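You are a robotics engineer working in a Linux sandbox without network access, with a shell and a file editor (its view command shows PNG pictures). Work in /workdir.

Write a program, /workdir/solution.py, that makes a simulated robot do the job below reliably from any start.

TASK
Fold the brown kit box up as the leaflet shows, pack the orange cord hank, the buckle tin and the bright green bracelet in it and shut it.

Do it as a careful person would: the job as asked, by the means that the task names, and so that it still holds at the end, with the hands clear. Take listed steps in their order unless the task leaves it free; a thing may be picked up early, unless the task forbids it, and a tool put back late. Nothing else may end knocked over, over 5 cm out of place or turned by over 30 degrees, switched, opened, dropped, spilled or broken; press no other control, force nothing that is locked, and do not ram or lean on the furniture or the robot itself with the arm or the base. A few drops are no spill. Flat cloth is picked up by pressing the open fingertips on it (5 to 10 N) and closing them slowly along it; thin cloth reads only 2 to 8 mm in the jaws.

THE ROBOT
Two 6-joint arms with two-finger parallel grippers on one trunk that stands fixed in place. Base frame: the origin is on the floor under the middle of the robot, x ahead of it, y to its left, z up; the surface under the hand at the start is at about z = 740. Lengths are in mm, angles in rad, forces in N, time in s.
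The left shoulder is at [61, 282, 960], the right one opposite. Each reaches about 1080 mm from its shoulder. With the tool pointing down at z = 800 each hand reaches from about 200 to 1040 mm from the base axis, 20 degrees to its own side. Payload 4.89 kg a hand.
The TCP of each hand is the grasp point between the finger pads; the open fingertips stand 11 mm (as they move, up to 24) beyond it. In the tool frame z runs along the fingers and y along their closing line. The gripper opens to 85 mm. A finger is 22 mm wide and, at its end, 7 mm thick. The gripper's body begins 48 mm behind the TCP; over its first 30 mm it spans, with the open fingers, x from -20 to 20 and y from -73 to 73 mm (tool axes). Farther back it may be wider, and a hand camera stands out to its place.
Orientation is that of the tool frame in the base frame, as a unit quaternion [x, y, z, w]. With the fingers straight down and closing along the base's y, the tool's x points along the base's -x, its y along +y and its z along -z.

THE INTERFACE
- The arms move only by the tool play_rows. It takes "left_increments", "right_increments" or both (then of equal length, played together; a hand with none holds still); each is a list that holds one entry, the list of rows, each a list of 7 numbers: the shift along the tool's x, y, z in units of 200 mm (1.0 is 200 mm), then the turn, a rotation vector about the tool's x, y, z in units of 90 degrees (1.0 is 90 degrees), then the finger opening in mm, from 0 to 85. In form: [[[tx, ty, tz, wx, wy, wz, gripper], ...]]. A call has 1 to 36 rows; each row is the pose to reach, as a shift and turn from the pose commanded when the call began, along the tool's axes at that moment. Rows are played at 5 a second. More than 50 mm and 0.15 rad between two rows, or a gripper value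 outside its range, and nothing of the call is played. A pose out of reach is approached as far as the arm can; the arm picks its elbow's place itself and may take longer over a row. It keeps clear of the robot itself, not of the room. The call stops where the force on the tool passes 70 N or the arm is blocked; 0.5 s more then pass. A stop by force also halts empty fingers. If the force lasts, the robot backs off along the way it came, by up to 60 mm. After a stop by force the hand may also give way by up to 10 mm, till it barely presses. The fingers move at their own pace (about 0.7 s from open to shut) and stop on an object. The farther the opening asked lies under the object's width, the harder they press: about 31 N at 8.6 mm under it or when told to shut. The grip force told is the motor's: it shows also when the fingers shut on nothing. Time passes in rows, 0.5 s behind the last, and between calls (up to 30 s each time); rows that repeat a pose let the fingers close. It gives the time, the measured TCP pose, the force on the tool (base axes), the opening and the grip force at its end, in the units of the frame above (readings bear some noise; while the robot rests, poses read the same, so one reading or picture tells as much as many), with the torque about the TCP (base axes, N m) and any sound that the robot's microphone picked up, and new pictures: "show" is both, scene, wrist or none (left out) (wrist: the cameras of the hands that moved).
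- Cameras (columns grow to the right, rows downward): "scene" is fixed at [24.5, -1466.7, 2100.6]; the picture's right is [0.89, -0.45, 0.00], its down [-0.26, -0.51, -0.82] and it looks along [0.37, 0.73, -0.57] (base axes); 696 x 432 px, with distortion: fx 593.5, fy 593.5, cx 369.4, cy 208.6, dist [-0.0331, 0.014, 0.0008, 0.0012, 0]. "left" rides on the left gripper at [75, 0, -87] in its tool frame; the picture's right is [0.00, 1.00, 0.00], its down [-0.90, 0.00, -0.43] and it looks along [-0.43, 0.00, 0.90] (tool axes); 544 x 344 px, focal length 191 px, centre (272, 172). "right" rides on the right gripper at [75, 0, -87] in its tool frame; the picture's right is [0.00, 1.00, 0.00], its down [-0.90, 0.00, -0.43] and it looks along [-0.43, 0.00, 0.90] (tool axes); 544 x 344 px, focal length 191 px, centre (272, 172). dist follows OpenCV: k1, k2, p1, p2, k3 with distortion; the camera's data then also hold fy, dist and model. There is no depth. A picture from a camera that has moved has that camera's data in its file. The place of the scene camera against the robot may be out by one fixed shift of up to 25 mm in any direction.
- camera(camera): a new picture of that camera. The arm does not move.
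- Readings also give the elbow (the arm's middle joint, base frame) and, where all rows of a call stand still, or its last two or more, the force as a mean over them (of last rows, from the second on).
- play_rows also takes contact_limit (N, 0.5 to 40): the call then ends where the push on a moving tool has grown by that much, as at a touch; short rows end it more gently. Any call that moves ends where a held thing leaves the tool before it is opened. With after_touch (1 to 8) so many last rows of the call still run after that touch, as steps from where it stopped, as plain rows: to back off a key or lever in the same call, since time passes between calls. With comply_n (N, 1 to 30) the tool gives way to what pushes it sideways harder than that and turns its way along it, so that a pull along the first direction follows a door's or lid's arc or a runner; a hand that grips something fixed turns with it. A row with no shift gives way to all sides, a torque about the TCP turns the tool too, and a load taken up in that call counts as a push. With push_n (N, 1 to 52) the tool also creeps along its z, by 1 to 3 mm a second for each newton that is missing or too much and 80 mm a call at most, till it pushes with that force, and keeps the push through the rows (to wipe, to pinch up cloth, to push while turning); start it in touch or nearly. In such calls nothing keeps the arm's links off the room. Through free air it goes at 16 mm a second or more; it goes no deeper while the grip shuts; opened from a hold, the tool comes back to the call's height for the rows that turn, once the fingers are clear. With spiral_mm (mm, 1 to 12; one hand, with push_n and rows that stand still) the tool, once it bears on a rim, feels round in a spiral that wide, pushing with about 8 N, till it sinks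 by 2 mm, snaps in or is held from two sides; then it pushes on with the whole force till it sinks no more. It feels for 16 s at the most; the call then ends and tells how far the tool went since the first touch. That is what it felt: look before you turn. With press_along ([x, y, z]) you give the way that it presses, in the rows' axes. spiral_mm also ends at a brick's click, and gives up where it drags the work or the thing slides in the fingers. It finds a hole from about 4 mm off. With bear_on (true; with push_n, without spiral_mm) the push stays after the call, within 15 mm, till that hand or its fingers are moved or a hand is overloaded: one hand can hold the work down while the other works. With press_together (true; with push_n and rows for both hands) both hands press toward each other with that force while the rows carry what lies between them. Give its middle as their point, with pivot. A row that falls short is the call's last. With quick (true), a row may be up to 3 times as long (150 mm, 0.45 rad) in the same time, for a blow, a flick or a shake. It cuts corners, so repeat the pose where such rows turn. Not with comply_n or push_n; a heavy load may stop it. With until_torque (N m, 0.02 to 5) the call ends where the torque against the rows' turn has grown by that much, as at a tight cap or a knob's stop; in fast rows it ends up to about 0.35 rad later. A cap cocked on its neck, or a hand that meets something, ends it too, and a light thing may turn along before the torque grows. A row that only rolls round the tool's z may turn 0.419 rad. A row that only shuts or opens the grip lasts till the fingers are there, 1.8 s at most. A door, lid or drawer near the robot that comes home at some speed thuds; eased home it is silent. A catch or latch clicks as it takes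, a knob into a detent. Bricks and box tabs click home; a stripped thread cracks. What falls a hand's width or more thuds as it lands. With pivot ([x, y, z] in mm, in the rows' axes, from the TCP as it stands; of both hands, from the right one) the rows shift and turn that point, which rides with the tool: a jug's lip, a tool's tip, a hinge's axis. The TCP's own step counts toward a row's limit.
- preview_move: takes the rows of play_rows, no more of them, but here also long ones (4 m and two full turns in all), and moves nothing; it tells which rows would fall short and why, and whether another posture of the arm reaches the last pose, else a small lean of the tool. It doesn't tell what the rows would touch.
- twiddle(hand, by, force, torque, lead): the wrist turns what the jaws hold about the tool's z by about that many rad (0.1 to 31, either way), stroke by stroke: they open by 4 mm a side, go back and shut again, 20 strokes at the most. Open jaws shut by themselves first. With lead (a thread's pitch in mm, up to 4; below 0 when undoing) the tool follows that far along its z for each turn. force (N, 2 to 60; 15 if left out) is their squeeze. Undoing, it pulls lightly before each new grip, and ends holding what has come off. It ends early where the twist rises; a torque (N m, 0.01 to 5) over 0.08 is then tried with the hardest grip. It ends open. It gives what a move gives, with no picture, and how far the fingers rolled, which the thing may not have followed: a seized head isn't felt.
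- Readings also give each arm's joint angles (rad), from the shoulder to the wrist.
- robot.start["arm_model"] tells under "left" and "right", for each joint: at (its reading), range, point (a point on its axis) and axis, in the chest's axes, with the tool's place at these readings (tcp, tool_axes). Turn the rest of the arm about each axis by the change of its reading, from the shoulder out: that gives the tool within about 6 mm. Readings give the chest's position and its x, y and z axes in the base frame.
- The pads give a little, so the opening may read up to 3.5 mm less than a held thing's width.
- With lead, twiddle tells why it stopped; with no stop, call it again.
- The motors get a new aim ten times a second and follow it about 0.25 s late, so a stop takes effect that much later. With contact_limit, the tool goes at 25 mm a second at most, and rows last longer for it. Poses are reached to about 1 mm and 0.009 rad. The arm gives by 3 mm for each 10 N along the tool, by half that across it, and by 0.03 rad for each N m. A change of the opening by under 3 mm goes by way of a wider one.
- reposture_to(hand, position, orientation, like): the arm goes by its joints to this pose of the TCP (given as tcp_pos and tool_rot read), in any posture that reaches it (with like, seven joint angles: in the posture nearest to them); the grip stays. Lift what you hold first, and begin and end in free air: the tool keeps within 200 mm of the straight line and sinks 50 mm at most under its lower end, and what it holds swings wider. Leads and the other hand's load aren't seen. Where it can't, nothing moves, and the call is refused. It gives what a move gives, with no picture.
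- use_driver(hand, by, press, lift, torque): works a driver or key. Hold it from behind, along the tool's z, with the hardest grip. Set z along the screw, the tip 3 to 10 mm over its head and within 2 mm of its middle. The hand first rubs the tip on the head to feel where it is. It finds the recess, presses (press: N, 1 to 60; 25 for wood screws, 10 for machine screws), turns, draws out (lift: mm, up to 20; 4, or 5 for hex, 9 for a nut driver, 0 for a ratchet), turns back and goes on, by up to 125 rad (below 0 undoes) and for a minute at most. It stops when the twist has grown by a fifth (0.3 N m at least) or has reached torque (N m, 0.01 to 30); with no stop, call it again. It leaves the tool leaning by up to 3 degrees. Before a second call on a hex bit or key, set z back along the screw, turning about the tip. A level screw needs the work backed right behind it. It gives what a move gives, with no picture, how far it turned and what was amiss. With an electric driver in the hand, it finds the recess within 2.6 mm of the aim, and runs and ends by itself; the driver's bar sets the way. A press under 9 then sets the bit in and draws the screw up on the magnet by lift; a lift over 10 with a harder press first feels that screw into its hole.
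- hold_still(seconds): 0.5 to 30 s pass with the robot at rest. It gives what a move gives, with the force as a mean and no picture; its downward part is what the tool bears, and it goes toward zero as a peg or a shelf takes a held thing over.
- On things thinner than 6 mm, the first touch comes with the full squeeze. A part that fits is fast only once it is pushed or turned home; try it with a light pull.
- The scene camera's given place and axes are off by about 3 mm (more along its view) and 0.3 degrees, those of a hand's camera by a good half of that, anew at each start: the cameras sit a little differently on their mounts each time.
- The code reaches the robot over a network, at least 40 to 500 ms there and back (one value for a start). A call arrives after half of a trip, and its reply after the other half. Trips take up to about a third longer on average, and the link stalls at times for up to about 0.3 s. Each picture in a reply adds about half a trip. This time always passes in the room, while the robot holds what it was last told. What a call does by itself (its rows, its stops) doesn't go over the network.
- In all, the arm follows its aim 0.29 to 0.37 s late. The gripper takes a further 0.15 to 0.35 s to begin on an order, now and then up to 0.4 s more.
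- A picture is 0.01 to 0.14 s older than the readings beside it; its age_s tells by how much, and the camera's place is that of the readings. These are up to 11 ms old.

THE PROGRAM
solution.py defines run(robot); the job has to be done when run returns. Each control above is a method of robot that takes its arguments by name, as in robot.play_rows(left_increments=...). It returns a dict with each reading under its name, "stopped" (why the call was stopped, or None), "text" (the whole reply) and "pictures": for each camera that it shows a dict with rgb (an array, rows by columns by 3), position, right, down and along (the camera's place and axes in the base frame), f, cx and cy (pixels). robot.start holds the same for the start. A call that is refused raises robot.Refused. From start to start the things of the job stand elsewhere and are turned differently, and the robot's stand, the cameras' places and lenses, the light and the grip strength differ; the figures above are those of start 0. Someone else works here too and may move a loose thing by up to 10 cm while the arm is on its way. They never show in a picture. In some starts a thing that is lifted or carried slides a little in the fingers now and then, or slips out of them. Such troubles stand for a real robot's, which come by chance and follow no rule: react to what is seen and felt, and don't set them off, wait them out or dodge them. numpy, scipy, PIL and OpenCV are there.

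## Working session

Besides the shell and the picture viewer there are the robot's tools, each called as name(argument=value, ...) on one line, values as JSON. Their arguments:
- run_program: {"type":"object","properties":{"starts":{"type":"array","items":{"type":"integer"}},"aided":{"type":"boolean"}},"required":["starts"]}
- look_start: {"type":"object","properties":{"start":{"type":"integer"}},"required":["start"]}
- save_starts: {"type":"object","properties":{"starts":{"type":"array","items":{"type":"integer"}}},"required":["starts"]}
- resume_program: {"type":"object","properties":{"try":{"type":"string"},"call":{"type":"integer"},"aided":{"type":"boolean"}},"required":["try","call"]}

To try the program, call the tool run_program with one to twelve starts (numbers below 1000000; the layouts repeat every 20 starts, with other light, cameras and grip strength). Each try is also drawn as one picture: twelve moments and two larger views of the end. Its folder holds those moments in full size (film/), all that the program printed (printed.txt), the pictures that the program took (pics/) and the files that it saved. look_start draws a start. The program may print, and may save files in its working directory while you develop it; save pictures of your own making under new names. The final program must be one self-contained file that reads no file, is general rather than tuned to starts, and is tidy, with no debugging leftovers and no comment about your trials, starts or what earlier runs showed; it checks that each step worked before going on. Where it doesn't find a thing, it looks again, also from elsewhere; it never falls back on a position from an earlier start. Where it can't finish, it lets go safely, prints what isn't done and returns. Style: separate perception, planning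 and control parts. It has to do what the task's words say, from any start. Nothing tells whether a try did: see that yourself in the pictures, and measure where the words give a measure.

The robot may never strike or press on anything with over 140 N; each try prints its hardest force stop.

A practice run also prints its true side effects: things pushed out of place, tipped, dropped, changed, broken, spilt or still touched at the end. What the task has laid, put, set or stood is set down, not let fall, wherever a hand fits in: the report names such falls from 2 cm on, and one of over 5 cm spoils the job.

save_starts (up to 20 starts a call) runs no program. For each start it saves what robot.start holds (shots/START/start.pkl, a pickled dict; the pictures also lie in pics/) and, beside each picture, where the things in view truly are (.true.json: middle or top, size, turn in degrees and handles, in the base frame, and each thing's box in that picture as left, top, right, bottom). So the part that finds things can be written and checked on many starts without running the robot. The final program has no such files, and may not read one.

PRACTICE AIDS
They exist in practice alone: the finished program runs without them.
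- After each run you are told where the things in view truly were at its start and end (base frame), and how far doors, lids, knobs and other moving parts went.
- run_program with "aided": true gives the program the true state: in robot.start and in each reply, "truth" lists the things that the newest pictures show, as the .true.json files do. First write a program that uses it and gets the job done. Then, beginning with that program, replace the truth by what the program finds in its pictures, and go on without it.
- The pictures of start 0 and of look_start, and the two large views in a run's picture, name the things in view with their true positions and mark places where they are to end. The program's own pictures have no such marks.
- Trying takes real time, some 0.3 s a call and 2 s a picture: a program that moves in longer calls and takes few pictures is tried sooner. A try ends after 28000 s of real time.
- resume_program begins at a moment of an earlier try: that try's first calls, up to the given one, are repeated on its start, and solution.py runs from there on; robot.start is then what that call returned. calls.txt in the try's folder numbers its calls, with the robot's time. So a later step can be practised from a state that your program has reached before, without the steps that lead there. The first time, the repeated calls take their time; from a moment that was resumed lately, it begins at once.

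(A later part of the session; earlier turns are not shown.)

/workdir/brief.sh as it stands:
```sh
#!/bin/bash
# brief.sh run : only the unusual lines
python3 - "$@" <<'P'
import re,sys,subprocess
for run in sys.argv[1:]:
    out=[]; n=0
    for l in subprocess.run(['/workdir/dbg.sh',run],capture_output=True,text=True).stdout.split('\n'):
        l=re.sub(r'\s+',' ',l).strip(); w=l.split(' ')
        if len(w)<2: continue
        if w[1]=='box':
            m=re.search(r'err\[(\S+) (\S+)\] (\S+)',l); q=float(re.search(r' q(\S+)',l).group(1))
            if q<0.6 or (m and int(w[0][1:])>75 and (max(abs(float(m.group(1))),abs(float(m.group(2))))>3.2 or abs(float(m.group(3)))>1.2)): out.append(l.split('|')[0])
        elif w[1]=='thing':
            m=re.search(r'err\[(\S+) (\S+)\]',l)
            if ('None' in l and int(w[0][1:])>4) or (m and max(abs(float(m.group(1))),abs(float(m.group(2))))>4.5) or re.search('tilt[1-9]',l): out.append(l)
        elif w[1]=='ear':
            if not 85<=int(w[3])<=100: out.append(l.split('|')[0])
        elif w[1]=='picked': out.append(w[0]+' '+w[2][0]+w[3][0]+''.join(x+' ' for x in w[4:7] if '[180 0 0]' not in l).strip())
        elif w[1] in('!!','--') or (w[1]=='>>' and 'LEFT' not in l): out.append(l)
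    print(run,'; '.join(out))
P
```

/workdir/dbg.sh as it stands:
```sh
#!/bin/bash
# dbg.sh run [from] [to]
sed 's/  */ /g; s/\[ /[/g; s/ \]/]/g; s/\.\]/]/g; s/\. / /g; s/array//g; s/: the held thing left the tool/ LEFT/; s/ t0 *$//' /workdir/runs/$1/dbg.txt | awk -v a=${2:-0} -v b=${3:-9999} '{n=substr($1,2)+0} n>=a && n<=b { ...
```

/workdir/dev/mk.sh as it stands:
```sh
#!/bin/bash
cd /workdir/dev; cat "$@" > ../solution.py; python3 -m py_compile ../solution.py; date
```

run_program(starts=[120,108,123,126], aided=true)

```text
start 120: the program ran to its end; ended at 924 s after 320 calls; force stops 0; side effects: none; picture: runs/073_start120/film.png
truly, at the start (base frame, mm): brown kit box middle [821.0, 51.0, 741.0], turned -10.0 degrees; orange cord hank middle [889.0, 453.0, 750.0], turned -51.0 degrees; brown kit box inside top [821.0, 52.0, 743.0], turned -10.0 degrees; buckle tin middle [809.0, -230.0, 749.0], turned 167.0 degrees; bright green bracelet middle [942.0, -225.0, 749.0], turned -32.0 degrees; brown kit box left lid wing middle [756.0, 263.0, 741.0], turned to 0.0 degrees (shut 90.0, open 0.0); brown kit box left back ear middle [729.0, 167.0, 741.0], turned to 0.0 degrees (shut 90.0, open 0.0); brown kit box lid middle [854.0, 243.0, 741.0], turned to 0.0 degrees (shut 90.0, open 0.0); brown kit box lid flap middle [869.0, 332.0, 741.0], turned to 0.0 degrees (shut 90.0, open 0.0); brown kit box back wall middle [838.0, 150.0, 741.0], turned to -0.0 degrees (shut 90.0, open 0.0); brown kit box left side middle [712.0, 69.0, 741.0], turned to 0.0 degrees (shut 90.0, open 0.0); brown kit box inner wall middle [795.0, -101.0, 741.0], turned to 0.0 degrees (shut 90.0, open 0.0); brown kit box wall top middle [799.0, -75.0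, 741.0], turned to -0.0 degrees (shut 90.0, open 0.0); brown kit box right lid wing middle [953.0, 229.0, 741.0], turned to 0.0 degrees (shut 90.0, open 0.0); brown kit box front wall middle [804.0, -48.0, 741.0], turned to -0.0 degrees (shut 90.0, open 0.0); brown kit box left front ear middle [695.0, -32.0, 741.0], turned to -0.0 degrees (shut 90.0, open 0.0)
truly, at the end (base frame, mm): brown kit box inside top [678.0, -12.0, 743.0], turned 1.0 degrees; buckle tin middle [809.0, -230.0, 749.0], turned 167.0 degrees; bright green bracelet middle [942.0, -225.0, 749.0], turned -32.0 degrees; brown kit box wall top middle [679.0, -88.0, 789.0], turned to 89.9 degrees (shut 90.0, open 0.0)
truly, parts that move: brown kit box left lid wing turns from 90 (shut) to 0 (open) degrees: 0 at the start, -0.2 to 163.9 on the way, 97.2 at the end; brown kit box left back ear turns from 90 (shut) to 0 (open) degrees: 0 at the start, -71 to 162.9 on the way, 89.5 at the end; brown kit box lid turns from 90 (shut) to 0 (open) degrees: 0 at the start, -0.3 to 93.5 on the way, 93.5 at the end; brown kit box lid flap turns from 90 (shut) to 0 (open) degrees: 0 at the start, 0 to 118.4 on the way, 86.2 at the end; brown kit box back wall turns from 90 (shut) to 0 (open) degrees: -0 at the start, -0.8 to 90.6 on the way, 87.4 at the end; brown kit box left side turns from 90 (shut) to 0 (open) degrees: 0 at the start, -0.4 to 158.4 on the way, 91.3 at the end; brown kit box inner wall turns from 90 (shut) to 0 (open) degrees: 0 at the start, 0 to 108.6 on the way, 89.2 at the end; brown kit box wall top turns from 90 (shut) to 0 (open) degrees: -0 at the start, -0 to 98.3 on the way, 89.9 at the end
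The box is folded, packed and shut.

start 108: the program ran to its end; ended at 905 s after 352 calls; force stops 1, the hardest at 92 N; side effects: none; picture: runs/073_start108/film.png
truly, at the start (base frame, mm): brown kit box middle [780.0, 58.0, 741.0], turned 11.0 degrees; orange cord hank middle [885.0, 441.0, 750.0], turned 74.0 degrees; brown kit box inside top [779.0, 59.0, 743.0], turned 11.0 degrees; buckle tin middle [790.0, -182.0, 749.0], turned -62.0 degrees; bright green bracelet middle [781.0, -310.0, 749.0], turned -130.0 degrees; brown kit box left lid wing middle [645.0, 234.0, 741.0], turned to 0.0 degrees (shut 90.0, open 0.0); brown kit box left back ear middle [653.0, 135.0, 741.0], turned to 0.0 degrees (shut 90.0, open 0.0); brown kit box left front ear middle [691.0, -63.0, 741.0], turned to -0.0 degrees (shut 90.0, open 0.0); brown kit box lid middle [743.0, 250.0, 741.0], turned to 0.0 degrees (shut 90.0, open 0.0); brown kit box lid flap middle [726.0, 338.0, 741.0], turned to 0.0 degrees (shut 90.0, open 0.0); brown kit box left side middle [672.0, 37.0, 741.0], turned to 0.0 degrees (shut 90.0, open 0.0); brown kit box back wall middle [761.0, 156.0, 741.0], turned to -0.0 degrees (shut 90.0, open 0.0); brown kit box inner wall middle [809.0, -93.0, 741.0], turned to 0.0 degrees (shut 90.0, open 0.0); brown kit box wall top middle [804.0, -67.0, 741.0], turned to -0.0 degrees (shut 90.0, open 0.0)
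truly, at the end (base frame, mm): brown kit box inside top [675.0, -13.0, 743.0], turned -2.0 degrees; buckle tin middle [861.0, -240.0, 749.0], turned -63.0 degrees; bright green bracelet middle [781.0, -310.0, 749.0], turned -130.0 degrees; brown kit box wall top middle [672.0, -88.0, 788.0], turned to 93.9 degrees (shut 90.0, open 0.0)
truly, parts that move: brown kit box left lid wing turns from 90 (shut) to 0 (open) degrees: 0 at the start, 0 to 161.4 on the way, 95.6 at the end; brown kit box left back ear turns from 90 (shut) to 0 (open) degrees: 0 at the start, -69.4 to 167.2 on the way, 89.6 at the end; brown kit box left front ear turns from 90 (shut) to 0 (open) degrees: -0 at the start, -69.4 to 165.4 on the way, 89.6 at the end; brown kit box lid turns from 90 (shut) to 0 (open) degrees: 0 at the start, -0.3 to 93.6 on the way, 93.6 at the end; brown kit box lid flap turns from 90 (shut) to 0 (open) degrees: 0 at the start, 0 to 108.6 on the way, 86 at the end; brown kit box left side turns from 90 (shut) to 0 (open) degrees: 0 at the start, -0.5 to 158.1 on the way, 91.3 at the end; brown kit box back wall turns from 90 (shut) to 0 (open) degrees: -0 at the start, -1 to 90.7 on the way, 87.4 at the end; brown kit box inner wall turns from 90 (shut) to 0 (open) degrees: 0 at the start, 0 to 109.6 on the way, 85.2 at the end
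The box is folded, packed and shut.

start 123: the program ran to its end; ended at 806 s after 310 calls; force stops 0; side effects: none; picture: runs/073_start123/film.png
truly, at the start (base frame, mm): brown kit box middle [774.0, 43.0, 741.0], turned 159.0 degrees; orange cord hank middle [866.0, 345.0, 750.0], turned -116.0 degrees; brown kit box inside top [774.0, 41.0, 743.0], turned 159.0 degrees; buckle tin middle [709.0, -350.0, 749.0], turned 14.0 degrees; bright green bracelet middle [967.0, -113.0, 749.0], turned -45.0 degrees; brown kit box right front ear middle [709.0, 178.0, 741.0], turned to -0.0 degrees (shut 90.0, open 0.0); brown kit box lid flap middle [670.0, -223.0, 741.0], turned to 0.0 degrees (shut 90.0, open 0.0); brown kit box right side middle [672.0, 83.0, 741.0], turned to -0.0 degrees (shut 90.0, open 0.0); brown kit box lid middle [703.0, -139.0, 741.0], turned to -0.0 degrees (shut 90.0, open 0.0); brown kit box right lid wing middle [609.0, -105.0, 741.0], turned to 0.0 degrees (shut 90.0, open 0.0); brown kit box left lid wing middle [795.0, -178.0, 741.0], turned to 0.0 degrees (shut 90.0, open 0.0); brown kit box inner wall middle [830.0, 186.0, 741.0], turned to 0.0 degrees (shut 90.0, open 0.0); brown kit box wall top middle [821.0, 161.0, 741.0], turned to -0.0 degrees (shut 90.0, open 0.0); brown kit box back wall middle [738.0, -51.0, 741.0], turned to -0.0 degrees (shut 90.0, open 0.0); brown kit box front wall middle [811.0, 136.0, 741.0], turned to -0.0 degrees (shut 90.0, open 0.0); brown kit box right back ear middle [636.0, -10.0, 741.0], turned to 0.0 degrees (shut 90.0, open 0.0)
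truly, at the end (base frame, mm): brown kit box inside top [686.0, 3.0, 743.0], turned -179.0 degrees; buckle tin middle [718.0, -399.0, 749.0], turned 14.0 degrees; bright green bracelet middle [967.0, -113.0, 749.0], turned -45.0 degrees; brown kit box wall top middle [685.0, 79.0, 789.0], turned to 89.9 degrees (shut 90.0, open 0.0)
truly, parts that move: brown kit box right front ear turns from 90 (shut) to 0 (open) degrees: -0 at the start, -72.8 to 162.7 on the way, 89.6 at the end; brown kit box lid flap turns from 90 (shut) to 0 (open) degrees: 0 at the start, 0 to 117 on the way, 85.8 at the end; brown kit box right side turns from 90 (shut) to 0 (open) degrees: -0 at the start, -2.4 to 159 on the way, 91.2 at the end; brown kit box lid turns from 90 (shut) to 0 (open) degrees: -0 at the start, -0.2 to 93.8 on the way, 93.8 at the end; brown kit box right lid wing turns from 90 (shut) to 0 (open) degrees: 0 at the start, -3.1 to 163.5 on the way, 97 at the end; brown kit box left lid wing turns from 90 (shut) to 0 (open) degrees: 0 at the start, 0 to 163.6 on the way, 96.4 at the end; brown kit box inner wall turns from 90 (shut) to 0 (open) degrees: 0 at the start, 0 to 109.2 on the way, 89.2 at the end; brown kit box wall top turns from 90 (shut) to 0 (open) degrees: -0 at the start, -0 to 97.7 on the way, 89.9 at the end
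The box is folded, packed and shut.

start 126: the program ran to its end; ended at 963 s after 412 calls; force stops 0; side effects: none; picture: runs/073_start126/film.png
truly, at the start (base frame, mm): brown kit box middle [831.0, 86.0, 741.0], turned 176.0 degrees; orange cord hank middle [970.0, 308.0, 750.0], turned -16.0 degrees; brown kit box inside top [831.0, 84.0, 743.0], turned 176.0 degrees; buckle tin middle [751.0, -286.0, 749.0], turned -148.0 degrees; bright green bracelet middle [924.0, -295.0, 749.0], turned 74.0 degrees; brown kit box right front ear middle [729.0, 196.0, 741.0], turned to -0.0 degrees (shut 90.0, open 0.0); brown kit box inner wall middle [843.0, 239.0, 741.0], turned to 0.0 degrees (shut 90.0, open 0.0); brown kit box wall top middle [841.0, 212.0, 741.0], turned to -0.0 degrees (shut 90.0, open 0.0); brown kit box front wall middle [839.0, 186.0, 741.0], turned to -0.0 degrees (shut 90.0, open 0.0); brown kit box lid flap middle [809.0, -199.0, 741.0], turned to 0.0 degrees (shut 90.0, open 0.0); brown kit box right side middle [721.0, 94.0, 741.0], turned to 0.0 degrees (shut 90.0, open 0.0); brown kit box right lid wing middle [716.0, -104.0, 741.0], turned to 0.0 degrees (shut 90.0, open 0.0); brown kit box left front ear middle [949.0, 179.0, 741.0], turned to -0.0 degrees (shut 90.0, open 0.0); brown kit box lid middle [816.0, -109.0, 741.0], turned to 0.0 degrees (shut 90.0, open 0.0); brown kit box right back ear middle [714.0, -5.0, 741.0], turned to 0.0 degrees (shut 90.0, open 0.0); brown kit box left side middle [941.0, 77.0, 741.0], turned to 0.0 degrees (shut 90.0, open 0.0)
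truly, at the end (base frame, mm): brown kit box inside top [677.0, 144.0, 743.0], turned 179.0 degrees; buckle tin middle [757.0, -360.0, 749.0], turned -148.0 degrees; bright green bracelet middle [924.0, -295.0, 749.0], turned 74.0 degrees; brown kit box wall top middle [678.0, 219.0, 789.0], turned to 90.1 degrees (shut 90.0, open 0.0); brown kit box lid middle [677.0, 138.0, 787.0], turned to 93.8 degrees (shut 90.0, open 0.0); brown kit box right lid wing middle [598.0, 142.0, 769.0], turned to 97.4 degrees (shut 90.0, open 0.0); brown kit box right side middle [591.0, 146.0, 765.0], turned to 91.3 degrees (shut 90.0, open 0.0); brown kit box front wall middle [678.0, 222.0, 765.0], turned to 89.4 degrees (shut 90.0, open 0.0); brown kit box inner wall middle [678.0, 215.0, 765.0], turned to 89.1 degrees (shut 90.0, open 0.0)
truly, parts that move: brown kit box right front ear turns from 90 (shut) to 0 (open) degrees: -0 at the start, -71.1 to 164.9 on the way, 89.6 at the end; brown kit box inner wall turns from 90 (shut) to 0 (open) degrees: 0 at the start, 0 to 108.6 on the way, 89.1 at the end; brown kit box wall top turns from 90 (shut) to 0 (open) degrees: -0 at the start, -0 to 97.2 on the way, 90.1 at the end; brown kit box front wall turns from 90 (shut) to 0 (open) degrees: -0 at the start, -0 to 90.7 on the way, 89.4 at the end; brown kit box lid flap turns from 90 (shut) to 0 (open) degrees: 0 at the start, 0 to 116.9 on the way, 85.8 at the end; brown kit box right side turns from 90 (shut) to 0 (open) degrees: 0 at the start, -0.2 to 158.8 on the way, 91.3 at the end; brown kit box right lid wing turns from 90 (shut) to 0 (open) degrees: 0 at the start, -1.2 to 164.9 on the way, 97.4 at the end; brown kit box left front ear turns from 90 (shut) to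 0 (open) degrees: -0 at the start, -74.2 to 162.6 on the way, 89.6 at the end
The box is folded, packed and shut.
```

```bash
cd /workdir && ls && cat mk.sh && wc -l src/*.py && ./brief.sh 073_start108 073_start126
```

```text
__pycache__
brief.sh
dbg.sh
dev
mk.sh
pics
runs
shots
solution.py
src
start0
tmp
#!/bin/bash
cd /workdir/src; if [ "$1" = final ]; then cat s?_*.py > ../solution.py; else cat s?_*.py z_debug.py "$@" > ../solution.py; fi; python3 -m py_compile ../solution.py; wc -l ../solution.py; date
   193 src/s0_geometry.py
   328 src/s1_perception.py
   402 src/s2_planning.py
   142 src/s3_control.py
   646 src/s4_job.py
    32 src/x_back.py
    24 src/x_carry.py
    18 src/x_catch.py
    20 src/x_drag.py
    11 src/x_drop.py
    19 src/x_ear.py
    21 src/x_ears.py
    14 src/x_far.py
    23 src/x_miss.py
    15 src/x_roll.py
    28 src/x_seat.py
    12 src/x_slide.py
     2 src/x_trace.py
    30 src/x_tuck.py
    85 src/z_debug.py
  2065 total
073_start108 #5 thing hank l None true [885.0, 441.0, 750.0] tilt0; #5 thing hank r None true [885.0, 441.0, 750.0] tilt0; #7 thing hank l None true [885.0, 441.0, 750.0] tilt0; #18 tr[180 0 0; #63 box lrlrlr [683.1 -0.6] 90.0 q0.55 err[1.1 -0.6] 0.0; #73 -- inject near side 0; #78 !! fold injected; #96 -- inject far side 1; #102 !! fold injected; #171 >> heard: click, click; #191 -- inject near wing 2; #198 !! fold injected; #215 -- inject far wing 3; #238 -- inject flap 0; #243 !! fold injected; #252 box l [678.8 -2.6] 88.5 q0.59 err[0.8 1.4] 0.5 t0 flap:20 ; #257 >> row 2 (left hand): the force on the tool passed its limit at 92 N (the readings are from after the stop); #259 !! fold stopped in row 2 (left hand): the force on the tool passed its limit at 92 N (the readings are from after the stop); the commanded pose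 is now the measured one; #263 box l [677.2 -12.6] 87.6 q0.74 err[0.4 -4.6] -0.4 t0 flap:51 ; #297 hl[254 0 0
073_start126 #5 thing hank l None true [970.0, 308.0, 750.0] tilt0; #5 thing hank r None true [970.0, 308.0, 750.0] tilt0; #7 thing hank l None true [970.0, 308.0, 750.0] tilt0; #17 tr[180 0 0; #34 hl[165 10 0; #50 box l [834.3 88.6] -94.3 q0.56 err[3.1 -2.8] -0.3; #61 box l [703.5 10.6] -91.1 q0.53 err[3.5 -3.6] -0.1; #61 box l [703.7 10.7] -91.1 q0.52 err[3.7 -3.8] -0.1; #83 box lrlrlr [682.8 -0.5] -90.1 q0.52 err[1.7 -1.5] -0.1; #93 -- inject near side 3; #116 -- inject far side 0; #123 !! fold injected; #206 >> heard: click, click; #224 -- inject near wing 1; #230 !! fold injected; #248 -- inject far wing 2; #255 !! fold injected; #266 -- inject flap 3; #286 box r [677.8 1.4] -90.8 q0.78 err[1.7 -3.4] 0.2 t0 flap:65 ; #320 hl[165 0 0
```

```bash
cd /workdir && cat src/s4_job.py
```

```text
# ======================================================================================
# The job, step by step
# ======================================================================================

class Job:
    def __init__(self, robot):
        self.robot, self.arms, self.eyes = robot, Arms(robot), Eyes(robot)
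        self.table_z = 740.0        # roughly, until the fingers have felt it
        self.table = self.reach = self.box = None
        self.things = {}
        self.holding = None         # the hand that holds the box down
        self.carried = None         # the grasp, while a thing is in it

    def steps(self):
        return [('finding the box and the things', self.survey),
                ('making room', self.make_room),
                ('laying the blank to hand', self.lay_out),
                ('folding the sides', self.fold_sides),
                ('folding the ears', self.fold_ears),
                ('locking the front wall', self.fold_front),
                ("folding the lid's wings and flap", self.fold_lid),
                ('raising the back wall', self.raise_back),
                *((f'packing the {name}', lambda name=name: self.pack(name)) for name in PLACES),
                ('checking the contents', self.check_contents),
                ('shutting the lid', self.shut),
                ("pushing the box in from the table's edge", self.push_in)]

    # ---- shared moves -----------------------------------------------------------------

    def free_hands(self):
        return [hand for hand in HANDS if hand != self.holding]

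    def travel(self, goals, clearance=110):
        if self.holding in goals:
            self.holding = None
        self.arms.travel(goals, self.table_z + clearance)

    def stand_back(self, hands=HANDS):
        self.travel({hand: overview(hand, self.table_z) for hand in hands}, 150)

    def draw_back(self, hands):
        """Lets go of any card and backs the hands off along their fingers."""
        for hand in hands:
            if self.arms.width(hand) > 2:
                self.arms.grip(hand, min(85, self.arms.width(hand) + 12))
            aim = self.arms.aim[hand]
            self.arms.move(hand, aim.moved(-70 * aim.R[:, 2]), step=12)

    def persist(self, act, worked, complaint, tries=3):
        """Acts until a look shows that it worked."""
        for attempt in range(tries):
            try:
                act(attempt)
            except Stopped:
                self.draw_back(self.free_hands())
            if worked():
                return
        raise Setback(complaint)

    # ---- looking ----------------------------------------------------------------------

    def survey(self):
        self.stand_back()
        views = self.eyes.views()
        self.table = Table(views, self.table_z)
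        self.reach = Reach(self.robot.start, self.table)
        self.find_box(views)
        for name in KINDS:
            seen = [(np.linalg.norm(thing.centre - view.position), thing) for view in views
                    if (thing := find_thing(view, name, self.table_z))]
            if seen:
                self.things[name] = min(seen, key=lambda pair: pair[0])[1]
            else:
                self.search(name)

    def lookouts(self, hand):
        """Places from which this hand sees its half of the table."""
        yield overview(hand, self.table_z)
        for x, y in ((700, 40), (740, 330), (930, 330), (930, 100)):
            target = np.array([x, y * SIDE[hand], self.table_z])
            yield self.reach.first(hand, [viewpoint(target, 380, lean=lean) for lean in (0, 15, 30)])

    def find_box(self, views, loose=()):
        """Searches these pictures for the box, and if need be takes others from elsewhere."""
        elsewhere = ((hand, pose) for hand in self.free_hands() for pose in self.lookouts(hand))
        while True:
            rough = search_box(views, self.table, self.box)
            box, found = locate_box(views, rough, loose) if rough else (None, 0)
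            if found > 0.55:
                self.box = box
                return
            hand, pose = next(elsewhere, (None, None))
            if not hand:
                raise Setback('the box is not to be seen as it should be')
            self.travel({hand: pose}, 250)
            views = [self.eyes.view(hand)]
            self.stand_back([hand])

    def observe(self, *loose, hands=None, states=()):
        """Measures the box's place and the `loose` folds anew, starting from whichever of `states`
        looks most like it. Returns how far it has moved."""
        was, views = self.box, self.eyes.views(hands or self.free_hands())
        self.box = max(states, key=lambda box: agreement(views, box), default=was)
        box, found = locate_box(views, self.box, loose)
        if found > 0.55:
            self.box = box
        else:
            self.find_box(views, loose)
        return max(np.linalg.norm(self.box.point(0, v) - was.point(0, v)) for v in (-100, 200))

    def watch(self, hand, v, clearance=110, u=0):
        self.travel({hand: viewpoint(self.box.point(u, v), 330)}, clearance)

    def note(self, thing):
        floor = CARD if within_walls(self.box, thing.centre) else 0
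        self.things[thing.name] = thing._replace(centre=np.array([*thing.centre[:2], self.table_z + floor]))

    def search(self, name):
        """Looks for a thing from one place after another."""
        for hand in sorted(HANDS, key=lambda hand: -SIDE[hand] * (self.things[name].centre[1] if name in self.things else 0)):
            for pose in self.lookouts(hand):
                self.travel({hand: pose}, 250)
                thing = find_thing(self.eyes.view(hand), name, self.table_z)
                if thing:
                    break
            self.stand_back([hand])
            if thing:
                return self.note(thing)
        raise Setback(f'the {name} is not to be found')

    # ---- picking up and setting down --------------------------------------------------

    def others(self, name):
        return [thing for thing in self.things.values() if thing.name != name]

    def pick(self, name):
        """Takes the thing in a hand, after a last look from just above it."""
        for _ in range(8):
            thing = self.things[name]
            grasp = plan_grasp(thing, self.reach, obstacles(self.table, self.box, self.others(name)))
            hand, hover = grasp.hand, hovering(grasp.pose)
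            if self.arms.aim[OTHER[hand]].p[2] < self.table_z + 400:
                self.stand_back([OTHER[hand]])
            self.travel({hand: hover}, 150)
            seen = find_thing(self.eyes.view(hand), name, thing.centre[2], near=thing.centre)
            if not seen:
                self.search(name)
                continue
            self.note(seen)
            turn = wrap(seen.heading - thing.heading, 180) if name == 'hank' else 0
            if np.linalg.norm(seen.centre - thing.centre) > 14 or abs(turn) > 14:
                continue
            grasp = grasp._replace(heading=grasp.heading + turn)
            pose = gripping_pose(name, self.things[name].centre, *grasp[2:], grasp.pose.grip)
            if self.close_on(name, hand, pose):
                self.carried = grasp._replace(pose=self.arms.aim[hand])
                return self.carried
            self.arms.move(hand, hover.gripping(pose.grip), step=20)
        raise Setback(f'the {name} could not be gripped')

    def close_on(self, name, hand, pose):
        """Comes down round the thing and grips it; a touch near the end only makes the grip a
        little higher. Returns whether the thing is in the fingers."""
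        kind = KINDS[name]
        self.arms.move(hand, pose.moved(-55 * pose.R[:, 2]), rest=2)
        if self.arms.move(hand, pose, step=5, touch=10):
            if self.arms.aim[hand].p[2] > pose.p[2] + 4:
                return False
            self.arms.move(hand, self.arms.aim[hand].moved(UP * 2.5))
        self.arms.grip(hand, 0)
        if 0.6 * kind.width < self.arms.width(hand) < min(kind.length, 1.4 * kind.width) + 3:
            return True
        self.arms.grip(hand, pose.grip)
        return False

    def carry(self, name, points, turn=0.0):
        """Carries the thing's underside through these points, turning it after the first."""
        grasp, start = self.carried, self.things[name].centre
        turns = [rotation(UP, turn if i else 0) for i in range(len(points))]
        self.arms.move(grasp.hand, *(Pose(point + R @ (grasp.pose.p - start), R @ grasp.pose.R)
                                     for point, R in zip(points, turns)), step=20, carrying=True)

    def set_down(self, depth):
        """Lowers the carried thing until it is borne, about `depth` below, and lets it go."""
        hand = self.carried.hand
        above = self.arms.aim[hand]
        if not self.arms.move(hand, above.moved(-UP * (depth - 8)), step=5, touch=6, carrying=True):
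            self.arms.move(hand, above.moved(-UP * (depth + 6)), step=1.5, touch=3, carrying=True)
        self.arms.grip(hand, min(85, self.arms.width(hand) + 9))
        self.carried = None
        aim = self.arms.aim[hand]
        self.arms.move(hand, aim.moved(-70 * aim.R[:, 2]), step=15)

    def put(self, name, place, route, turn=0.0):
        """Carries the thing along `route`, sets it down at `place` and looks where it then lies,
        also if it slipped out on the way."""
        hand = self.carried.hand
        try:
            self.carry(name, route, turn)
            self.set_down(route[-1][2] - place[2])
        except Stopped:
            place = self.arms.measured(hand).tip
            self.let_go()
        self.arms.grip(hand, 85)
        seen = find_thing(self.eyes.view(hand), name, self.table_z, near=place)
        if seen:
            self.note(seen)
        else:
            self.search(name)

    def let_go(self):
        """Ends a carry where it is: what is still in the fingers is set down."""
        hand = self.carried.hand
        self.arms.wait(1.0)
        if self.arms.width(hand) > 8:
            self.set_down(max(10, self.arms.measured(hand).tip[2] - self.table_z))
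        else:
            self.carried = None
            self.arms.move(hand, self.arms.aim[hand].moved(UP * 50), step=15)

    def park(self, name, home):
        """Sets the carried thing down where it is out of the way and easy to take."""
        thing = self.things[name]
        spot = parking_spot(thing, self.carried, self.reach, self.table, self.box, home, self.others(name))
        self.put(name, spot, parking_route(self.box, thing.centre, spot))

    def make_room(self):
        home = work_place(self.table, self.box)
        for _ in range(8):
            name = next((name for name, thing in self.things.items()
                         if in_the_way(thing.centre, KINDS[name].length / 2, self.box, home)), None)
            if not name:
                return
            self.pick(name)
            self.park(name, home)
        raise Setback('the things could not be moved out of the way')

    # ---- holding and sliding the box --------------------------------------------------

    def lay_out(self):
        """Slides the blank to the work place, then matches the cameras to each other on it."""
        for within in (7, 7, 7, 8, 10, 13, 16, 20):
            self.stand_back()
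            self.observe()
            home = work_place(self.table, self.box)
            if max(np.linalg.norm(self.box.origin - home.origin), 3 * abs(wrap(self.box.heading - home.heading))) < within:
                return self.calibrate()
            if any(in_the_way(thing.centre, KINDS[name].length / 2, self.box, home) for name, thing in self.things.items()):
                self.make_room()
                self.stand_back()
            self.slide(home)
        raise Setback('the blank would not slide to the work place')

    def slide(self, home):
        """Both hands press on the blank and draw it along."""
        places = {self.box.front_hand: -100, self.box.back_hand: 230}
        sways = {hand: next((sway for sway in (0, 12, 24) if self.reach.allows(
            hand, holder(self.box, hand, v, lean=15, sway=sway).moved(UP * 60))), 36) for hand, v in places.items()}

        def fingers(box):
            return {hand: holder(box, hand, v, lean=15, sway=sways[hand]) for hand, v in places.items()}

        self.travel({hand: pose.moved(UP * 60) for hand, pose in fingers(self.box).items()})
        if self.observe(hands=[self.box.front_hand]) > 15:
            return
        self.arms.play({hand: [pose.moved(UP * 15)] for hand, pose in fingers(self.box).items()})
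        self.arms.press(fingers(self.box), 20)
        self.feel_table()
        steps = [fingers(box) for box in slide_route(self.box, work_place(self.table, self.box))]
        self.arms.play({hand: [pressing(step[hand], 20) for step in steps] for hand in HANDS}, rest=2)
        self.arms.play({hand: [steps[-1][hand].moved(UP * 15)] for hand in HANDS}, step=15)
        self.box = home

    def feel_table(self):
        """Takes the table's height from the fingers that press on the flat card."""
        heights = [pose.tip[2] - HALF_X * abs(pose.R[2, 0]) - HALF_Y * abs(pose.R[2, 1]) - CARD + 0.4
                   for hand in HANDS if self.arms.force(hand)[2] > 8 for pose in [self.arms.measured(hand)]]
        if heights:
            self.table_z = self.table.z = self.box.origin[2] = np.mean(heights)

    def calibrate(self):
        views = []
        for heading in (90, 180, 270):
            self.travel({hand: viewpoint(self.box.point(0, v), 280, heading)
                         for hand, v in ((self.box.front_hand, -110), (self.box.back_hand, 230))})
            views += self.eyes.views()
        self.box = fit_edges(views, locate_box(views, self.box)[0], calibrate=True)[0]

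    def hold(self, hand, v, force, watch_at, z=CARD, lean=35, clearance=110):
        """One hand holds the box down at `v`, once a look from above shows it still there;
        the other watches."""
        for _ in range(5):
            self.watch(OTHER[hand], watch_at, clearance)
            self.travel({hand: holder(self.box, hand, v, z, lean).moved(UP * 60)}, clearance)
            if self.observe() > 15:
                continue
            pose = holder(self.box, hand, v, z, lean)
            self.arms.move(hand, pose.moved(UP * 15))
            self.arms.press({hand: pose}, force)
            if self.arms.force(hand)[2] > force / 3:
                self.arms.bear([hand], force)
                self.holding = hand
                self.observe()
                return
            self.draw_back([hand])
        raise Setback('the box could not be held down')

    def shove(self, margin):
        """Pushes the folded box off till it stands this far within the table's edge."""
        box, distance = self.box, max(0.0, margin - edge_margin(self.table, self.box))
        path = shoving_path(box, distance)
        self.travel({box.back_hand: path[0]}, 230)
< truncated lines 313-333 >
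...e.out + UP * 12)}, 15 if attempt else 110)
            bite = 0.36 * push
            self.arms.move(hand, *(crease.finger(edge + gap * crease.out) for gap in (7, 3, -bite)), step=3, rest=3)
            for _ in range(3):
                lacking = push - self.arms.force(hand) @ crease.out
                if lacking < 2:
                    break
                bite += min(0.4 * lacking, 3)
                self.arms.move(hand, crease.finger(edge - bite * crease.out), step=3, rest=3)
            self.arms.move(hand, *crease.lifting(bite, below, (angle / 2, angle)), step=2, rest=3)
            if self.arms.force(hand) @ crease.out > 3:
                return bite, angle
        raise Stopped('the edge slipped off the fingers')

    def fold(self, hand, fold, attempt):
        """Lifts a panel off the table and presses it so far over that it springs back to its place.
        Each new attempt takes its edge lower and more firmly, and presses it farther."""
        start, over = self.box.folds[fold.name], fold.over + 4 * attempt
        crease = Crease(self.box, fold.name, fold.pressed)
        if start < 15:
            caught = Crease(self.box, fold.name, fold.caught)
            below = (3.0 if self.table.margin(caught.point(caught.length, 0)) < 1 else 1.5) + 0.6 * attempt
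            bite, angle = self.catch_edge(hand, caught, 15 + 1.5 * attempt, below)
            self.arms.move(hand, *caught.lifting(bite, below, np.linspace(angle, 58, 9)[1:]))
            self.arms.move(hand, *(caught.finger(caught.point(caught.length + 12, a, 0)) for a in (58, 25)), step=10)
            path = crease.pushing_over(28, over, fold.radius)
        else:
            path = crease.pushing_over(start, over, fold.radius)
            self.travel({hand: path[0].moved(4 * crease.out)})
        self.arms.move(hand, *path, step=8, rest=1)
        for _ in range(3):
            short = path[-1].p - self.arms.measured(hand).p
            if abs(short[2]) < 0.7:
                break
            self.arms.move(hand, self.arms.aim[hand].moved(1.2 * short), rest=1)
        self.arms.wait(6)
        self.arms.move(hand, *crease.letting_up(over, fold.radius), step=15)

    def fold_each(self, folds, watch_at):
        hand = self.box.back_hand
        for fold in folds:
            def stands():
                """Seen from over its crease or from beyond, no two angles of a panel look alike."""
                self.watch(hand, watch_at, u=1.4 * max(0, PANELS[fold.name].hinge[0]))
                self.observe(fold.name, states=panel_states(self.box, fold))
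                return self.box.folds[fold.name] >= fold.least

            self.persist(lambda attempt: self.fold(hand, fold, attempt), stands, f'the {fold.name} does not stay up', tries=4)
            self.box = self.box.folded({fold.name: fold.rest})

    def fold_sides(self):
        self.hold(self.box.front_hand, -28, 40, watch_at=150)
        self.fold_each(SIDES, watch_at=150)

    def fold_ear(self, hand, su, sv, gap):
        """Swings an ear in and squeezes it toward its side wall, so that it springs back square."""
        sweep, (astride, squeeze) = ear_sweep(self.box, su, sv), ear_pinch(self.box, su, sv, gap)
        self.travel({hand: sweep[0]}, 75)
        if self.arms.move(hand, *sweep[1:], *astride, step=10, touch=10):
            raise Stopped('the ear did not give way')
        self.arms.move(hand, *squeeze, step=4, rest=15)
        self.arms.move(hand, squeeze[-1].moved(UP * 30), squeeze[-1].moved(UP * 100), step=12)

    def fold_ears(self):
        for sv, hand in ((BACK, self.box.back_hand), (FRONT, self.box.front_hand)):
            if sv == FRONT:
                self.hold(self.box.back_hand, 40, 45, watch_at=-150)
            for su in (FAR, NEAR):
                name = ear_name(su, sv)

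                def measure():
                    angle = fold_by_outline([self.eyes.view(self.holding)], self.box, name, np.arange(-10, 130, 5))
                    self.box = self.box.folded({name: angle})
                    return angle

                def square():
                    if 80 <= measure() <= 105:
                        return True
                    self.watch(hand, 150 * sv)
                    self.observe()
                    return measure() >= 80

                self.persist(lambda attempt: self.fold_ear(hand, su, sv, 14 - 1.5 * attempt), square,
                             f'the {name} does not stay in')
                self.box = self.box.folded({name: 92})

    def lift_front(self):
        """Takes the front panels off the table by their cut edge and bends their creases."""
        hand, box = self.box.front_hand, self.box
        crease = Crease(box, 'front wall', length=98.5)
        bite, angle = self.catch_edge(hand, crease, 14, 1.5)
        self.arms.move(hand, *crease.lifting(bite, 1.5, np.linspace(angle, 55, 9)[1:]),
                       crease.finger(box.point(0, -110, 80)), crease.finger(box.point(0, -78, 78)), step=12, rest=12)
        self.arms.move(hand, crease.finger(box.point(0, -185, 80)), step=25)

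    def roll_front(self):
        """Raises the front wall and rolls the inner wall over the ears till the two lie together."""
        hand = self.box.front_hand
        draw, roll, squeeze = rolling_paths(self.box)
        self.travel({hand: draw[0]}, 80)
        self.arms.move(hand, *draw[1:], step=10)
        self.arms.move(hand, *roll, step=4, turn=0.06, rest=2)
        if self.arms.width(hand) > roll[-1].grip + 5:
            raise Stopped('the inner wall is jammed between the fingers')
        for pose in squeeze:
            self.arms.move(hand, pose, step=1, rest=1)
            if self.arms.width(hand) < 11:
                return self.arms.grip(hand, 16, rest=2)
        raise Stopped('the inner wall does not come up to the front wall')

    def seat_tabs(self):
        """Works the tabs into their slots, then presses on the rolled wall, in its middle and if
        need be over each tab, till both have clicked home."""
        hand = self.box.front_hand
        close, rub = tab_settling(self.box)
        self.arms.move(hand, *close, step=4, rest=3)
        self.arms.move(hand, *rub, step=1, rest=2)
        self.arms.grip(hand, 16, rest=2)
        self.arms.grip(hand, 30, rest=3)
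        self.arms.move(hand, self.arms.aim[hand].moved(UP * 80))
        for u in (0, -47, 47):
            top = Pose.at_tip(self.box.point(u, -71, RIM + 0.5), self.box.tool(270))
            self.travel({hand: top.moved(UP * 15)}, 70 if u else 110)
            self.arms.press({hand: top}, 30)
            if self.arms.clicks >= 2:
                return

    def fold_front(self):
        hand = self.box.front_hand

        def lock(_):
            if self.box.folds['inner wall'] < 90:
                self.arms.clicks = 0
            if self.box.folds['front wall'] == 0:
                self.lift_front()
            self.roll_front()
            self.seat_tabs()

        def locked():
            self.watch(hand, -150)
            views = [self.eyes.view(hand)]
            self.box = max(front_states(self.box, FRONT_LOCKED, *FRONT_LOOSE), key=lambda box: agreement(views, box))
            return self.box.folds['inner wall'] == 90 and self.arms.clicks >= 2

        self.watch(hand, -150)
        self.observe()
        self.persist(lock, locked, 'the front wall does not lock', tries=4)
        self.observe()

    def fold_lid(self):
        self.hold(self.box.front_hand, 155, 40, watch_at=310, lean=33, clearance=130)
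        self.fold_each(LID_FOLDS, watch_at=310)

    def hold_rim(self):
        self.hold(self.box.front_hand, -75, 30, watch_at=240, z=RIM, clearance=230)

    def lift_lid(self):
        """Lifts the lid by its flap, so that it stays high enough for the fingers to get behind it."""
        hand, box = self.box.back_hand, self.box
        start = box.folds['back wall']
        self.travel({hand: flap_pinch(box, start, 56, 40)})
        self.arms.move(hand, flap_pinch(box, start, 56), step=10)
        self.arms.move(hand, flap_pinch(box, start, 30), flap_pinch(box, start, 0), rest=3)
        if self.arms.width(hand) < 2:
            raise Stopped('the flap is not in the fingers')
        self.box = box.folded({'back wall': 35})
        self.arms.move(hand, *(flap_pinch(box, a, 0) for a in np.linspace(start, 90, 17)[1:]), step=12, rest=15)
        self.arms.move(hand, *(flap_pinch(box, a, 0) for a in np.linspace(90, 45, 7)[1:]), step=15)
        if self.arms.width(hand) < 2:
            raise Stopped('the flap slipped out')
        self.arms.move(hand, *[flap_pinch(box, 45, 40)] * 3, flap_pinch(box, 45, 40, 60), step=15)

    def raise_back(self):
        hand = self.box.back_hand

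        def bend(_):
            self.hold_rim()
            if self.box.folds['back wall'] + self.box.folds['lid'] < 30:
                self.lift_lid()
            approach, push = back_pushing_paths(self.box)
            self.arms.move(hand, *approach)
            self.arms.move(hand, *push, step=8, rest=15)
            self.arms.move(hand, *push[::-1], *approach[::-1], step=20)
            self.box = self.box.folded({'back wall': 44, 'lid': 16})

        def raised():
            self.stand_back([hand])
            self.observe('back wall', 'lid', hands=HANDS)
            return self.box.folds['back wall'] > 35

        self.persist(bend, raised, 'the back wall does not stay raised')
        self.stand_back()

    # ---- packing ----------------------------------------------------------------------

    def pack(self, name):
        for _ in range(6):
            self.keep_on_table()
            grasp = self.pick(name)
            turn = wrap(heading_of(self.box.way(-1, 0)) - grasp.heading)
            if grasp.lean or grasp.sway or abs(turn) > 130:
                self.park(name, self.box)
                continue
            self.observe(hands=[OTHER[grasp.hand]])
            place = self.box.point(*PLACES[name], CARD)
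            self.put(name, place, carry_route(self.box, self.things[name].centre, place), turn)
            self.stand_back([grasp.hand])
            self.observe()
            if lies_packed(self.box, self.things[name]):
                return
        raise Setback(f'the {name} does not lie in the box as it should')

    def check_contents(self):
        hand = self.box.front_hand
        for _ in range(3):
            self.watch(hand, -15, 230)
            view = self.eyes.view(hand)
            self.stand_back([hand])
            seen = {name: find_thing(view, name, self.table_z + CARD, near=self.box.origin) for name in PLACES}
            missing = [name for name, thing in seen.items() if not (thing and lies_packed(self.box, thing))]
            if not missing:
                return
            for name in missing:
                self.search(name)
                if not lies_packed(self.box, self.things[name]):
                    self.pack(name)

    # ---- shutting ---------------------------------------------------------------------

    def tuck(self):
        """The back hand bends the lid down while the front hand guides the flap in behind the wall."""
        self.keep_on_table()
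        self.hold_rim()
        box, move = self.box, self.arms.move
        front, back = box.front_hand, box.back_hand
        approach = lid_approach(box)
        self.travel({back: approach[0]}, 230)
        move(back, *approach[1:3], turn=0.1)
        move(back, *approach[3:], step=10, turn=0.08)
        move(back, lid_straddle(box, 25, (90, 32)), lid_straddle(box, 40, (78.5, 28)),
             lid_straddle(box, 51, (78.5, 29)), step=7, turn=0.06, rest=2)
        self.holding = None
        move(front, holder(box, front, -75, RIM + 4), *(pusher(box, v, z, 35) for v, z in ((-92, 70), (-98, 55), (-95, 34))), step=14)
        self.arms.trim(self.arms.aim, 0.8)
        move(front, pusher(box, -78, 32, 35), step=4, rest=1)
        move(back, lid_straddle(box, 58, (77.5, 38)), lid_straddle(box, 71.5), step=4, turn=0.05, rest=2)
        move(front, *flap_sweep(box), step=3, rest=2)
        move(back, lid_straddle(box, 75), lid_straddle(box, 79), step=2, turn=0.03, rest=2)
        move(front, pusher(box, -64, 56.5, 20), step=3)
        move(back, lid_straddle(box, 83), step=2, turn=0.03, rest=1)
        move(front, pusher(box, -100, 62, 20), step=5, rest=3)
        self.box = likeliest([self.eyes.view(front)], lid_states(box, *FLAP_IN, *FLAP_OUT), ['lid'], (4, 2, 1, 0.5))

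    def press_lid(self):
        """The lid goes down with next to no force, unless its flap or a wing stands on the rim."""
        box, front = self.box, self.box.front_hand
        self.travel({front: pusher(box, -28, 92, 20)}, 110)
        self.arms.move(front, pusher(box, -28, 55, 20), step=2, rest=25, touch=12)

    def shut(self):
        def flap_is_in():
            return lid_end(self.box)[1] < RIM + 32 and self.box.folds['flap'] > 80

        def close(_):
            if not flap_is_in():
                self.tuck()
            if flap_is_in():
                self.press_lid()
            for hand, away in ((self.box.back_hand, 60), (self.box.front_hand, -60)):
                self.arms.move(hand, self.arms.aim[hand].moved(self.box.way(0, away, 80)), step=8)

        self.persist(close, self.is_shut, 'the lid does not stay shut', tries=5)

    def is_shut(self):
        self.stand_back([self.box.back_hand])
        self.travel({self.box.front_hand: viewpoint(self.box.point(0, -40, 25), 220, lean=35)}, 230)
        self.arms.wait(5)
        views = self.eyes.views()
        self.box, found = fit_edges(views, likeliest(views, lid_states(self.box, LID_SHUT, *FLAP_IN, *FLAP_OUT, *LID_SPRUNG)))
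        flush = found > 0.55 and lid_end(self.box)[1] < RIM
        if not flush:
            self.observe()
        self.stand_back()
        return flush

    def push_in(self):
        def stands_safe():
            return self.is_shut() and edge_margin(self.table, self.box) > 10

        if edge_margin(self.table, self.box) <= 10:
            self.persist(lambda _: self.shove(30), stands_safe, 'the box does not stand shut and clear of the edge')

    def give_up(self):
        """Sets down what is carried and takes the hands clear."""
        if self.carried:
            self.let_go()
        self.draw_back([hand for hand in HANDS if self.arms.aim[hand].p[2] < self.table_z + 200])
        self.stand_back()


def run(robot):
    job = Job(robot)
    steps = job.steps()
    for number, (what, step) in enumerate(steps):
        try:
            step()
        except (Setback, robot.Refused) as reason:
            print(f'Stopped while {what}: {reason}. Not done:', ', '.join(name for name, _ in steps[number:]))
            try:
                job.give_up()
            except (Setback, robot.Refused) as reason:
                print(f'The hands could not be taken clear: {reason}')
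            return
    print('The box is folded, packed and shut.')
```

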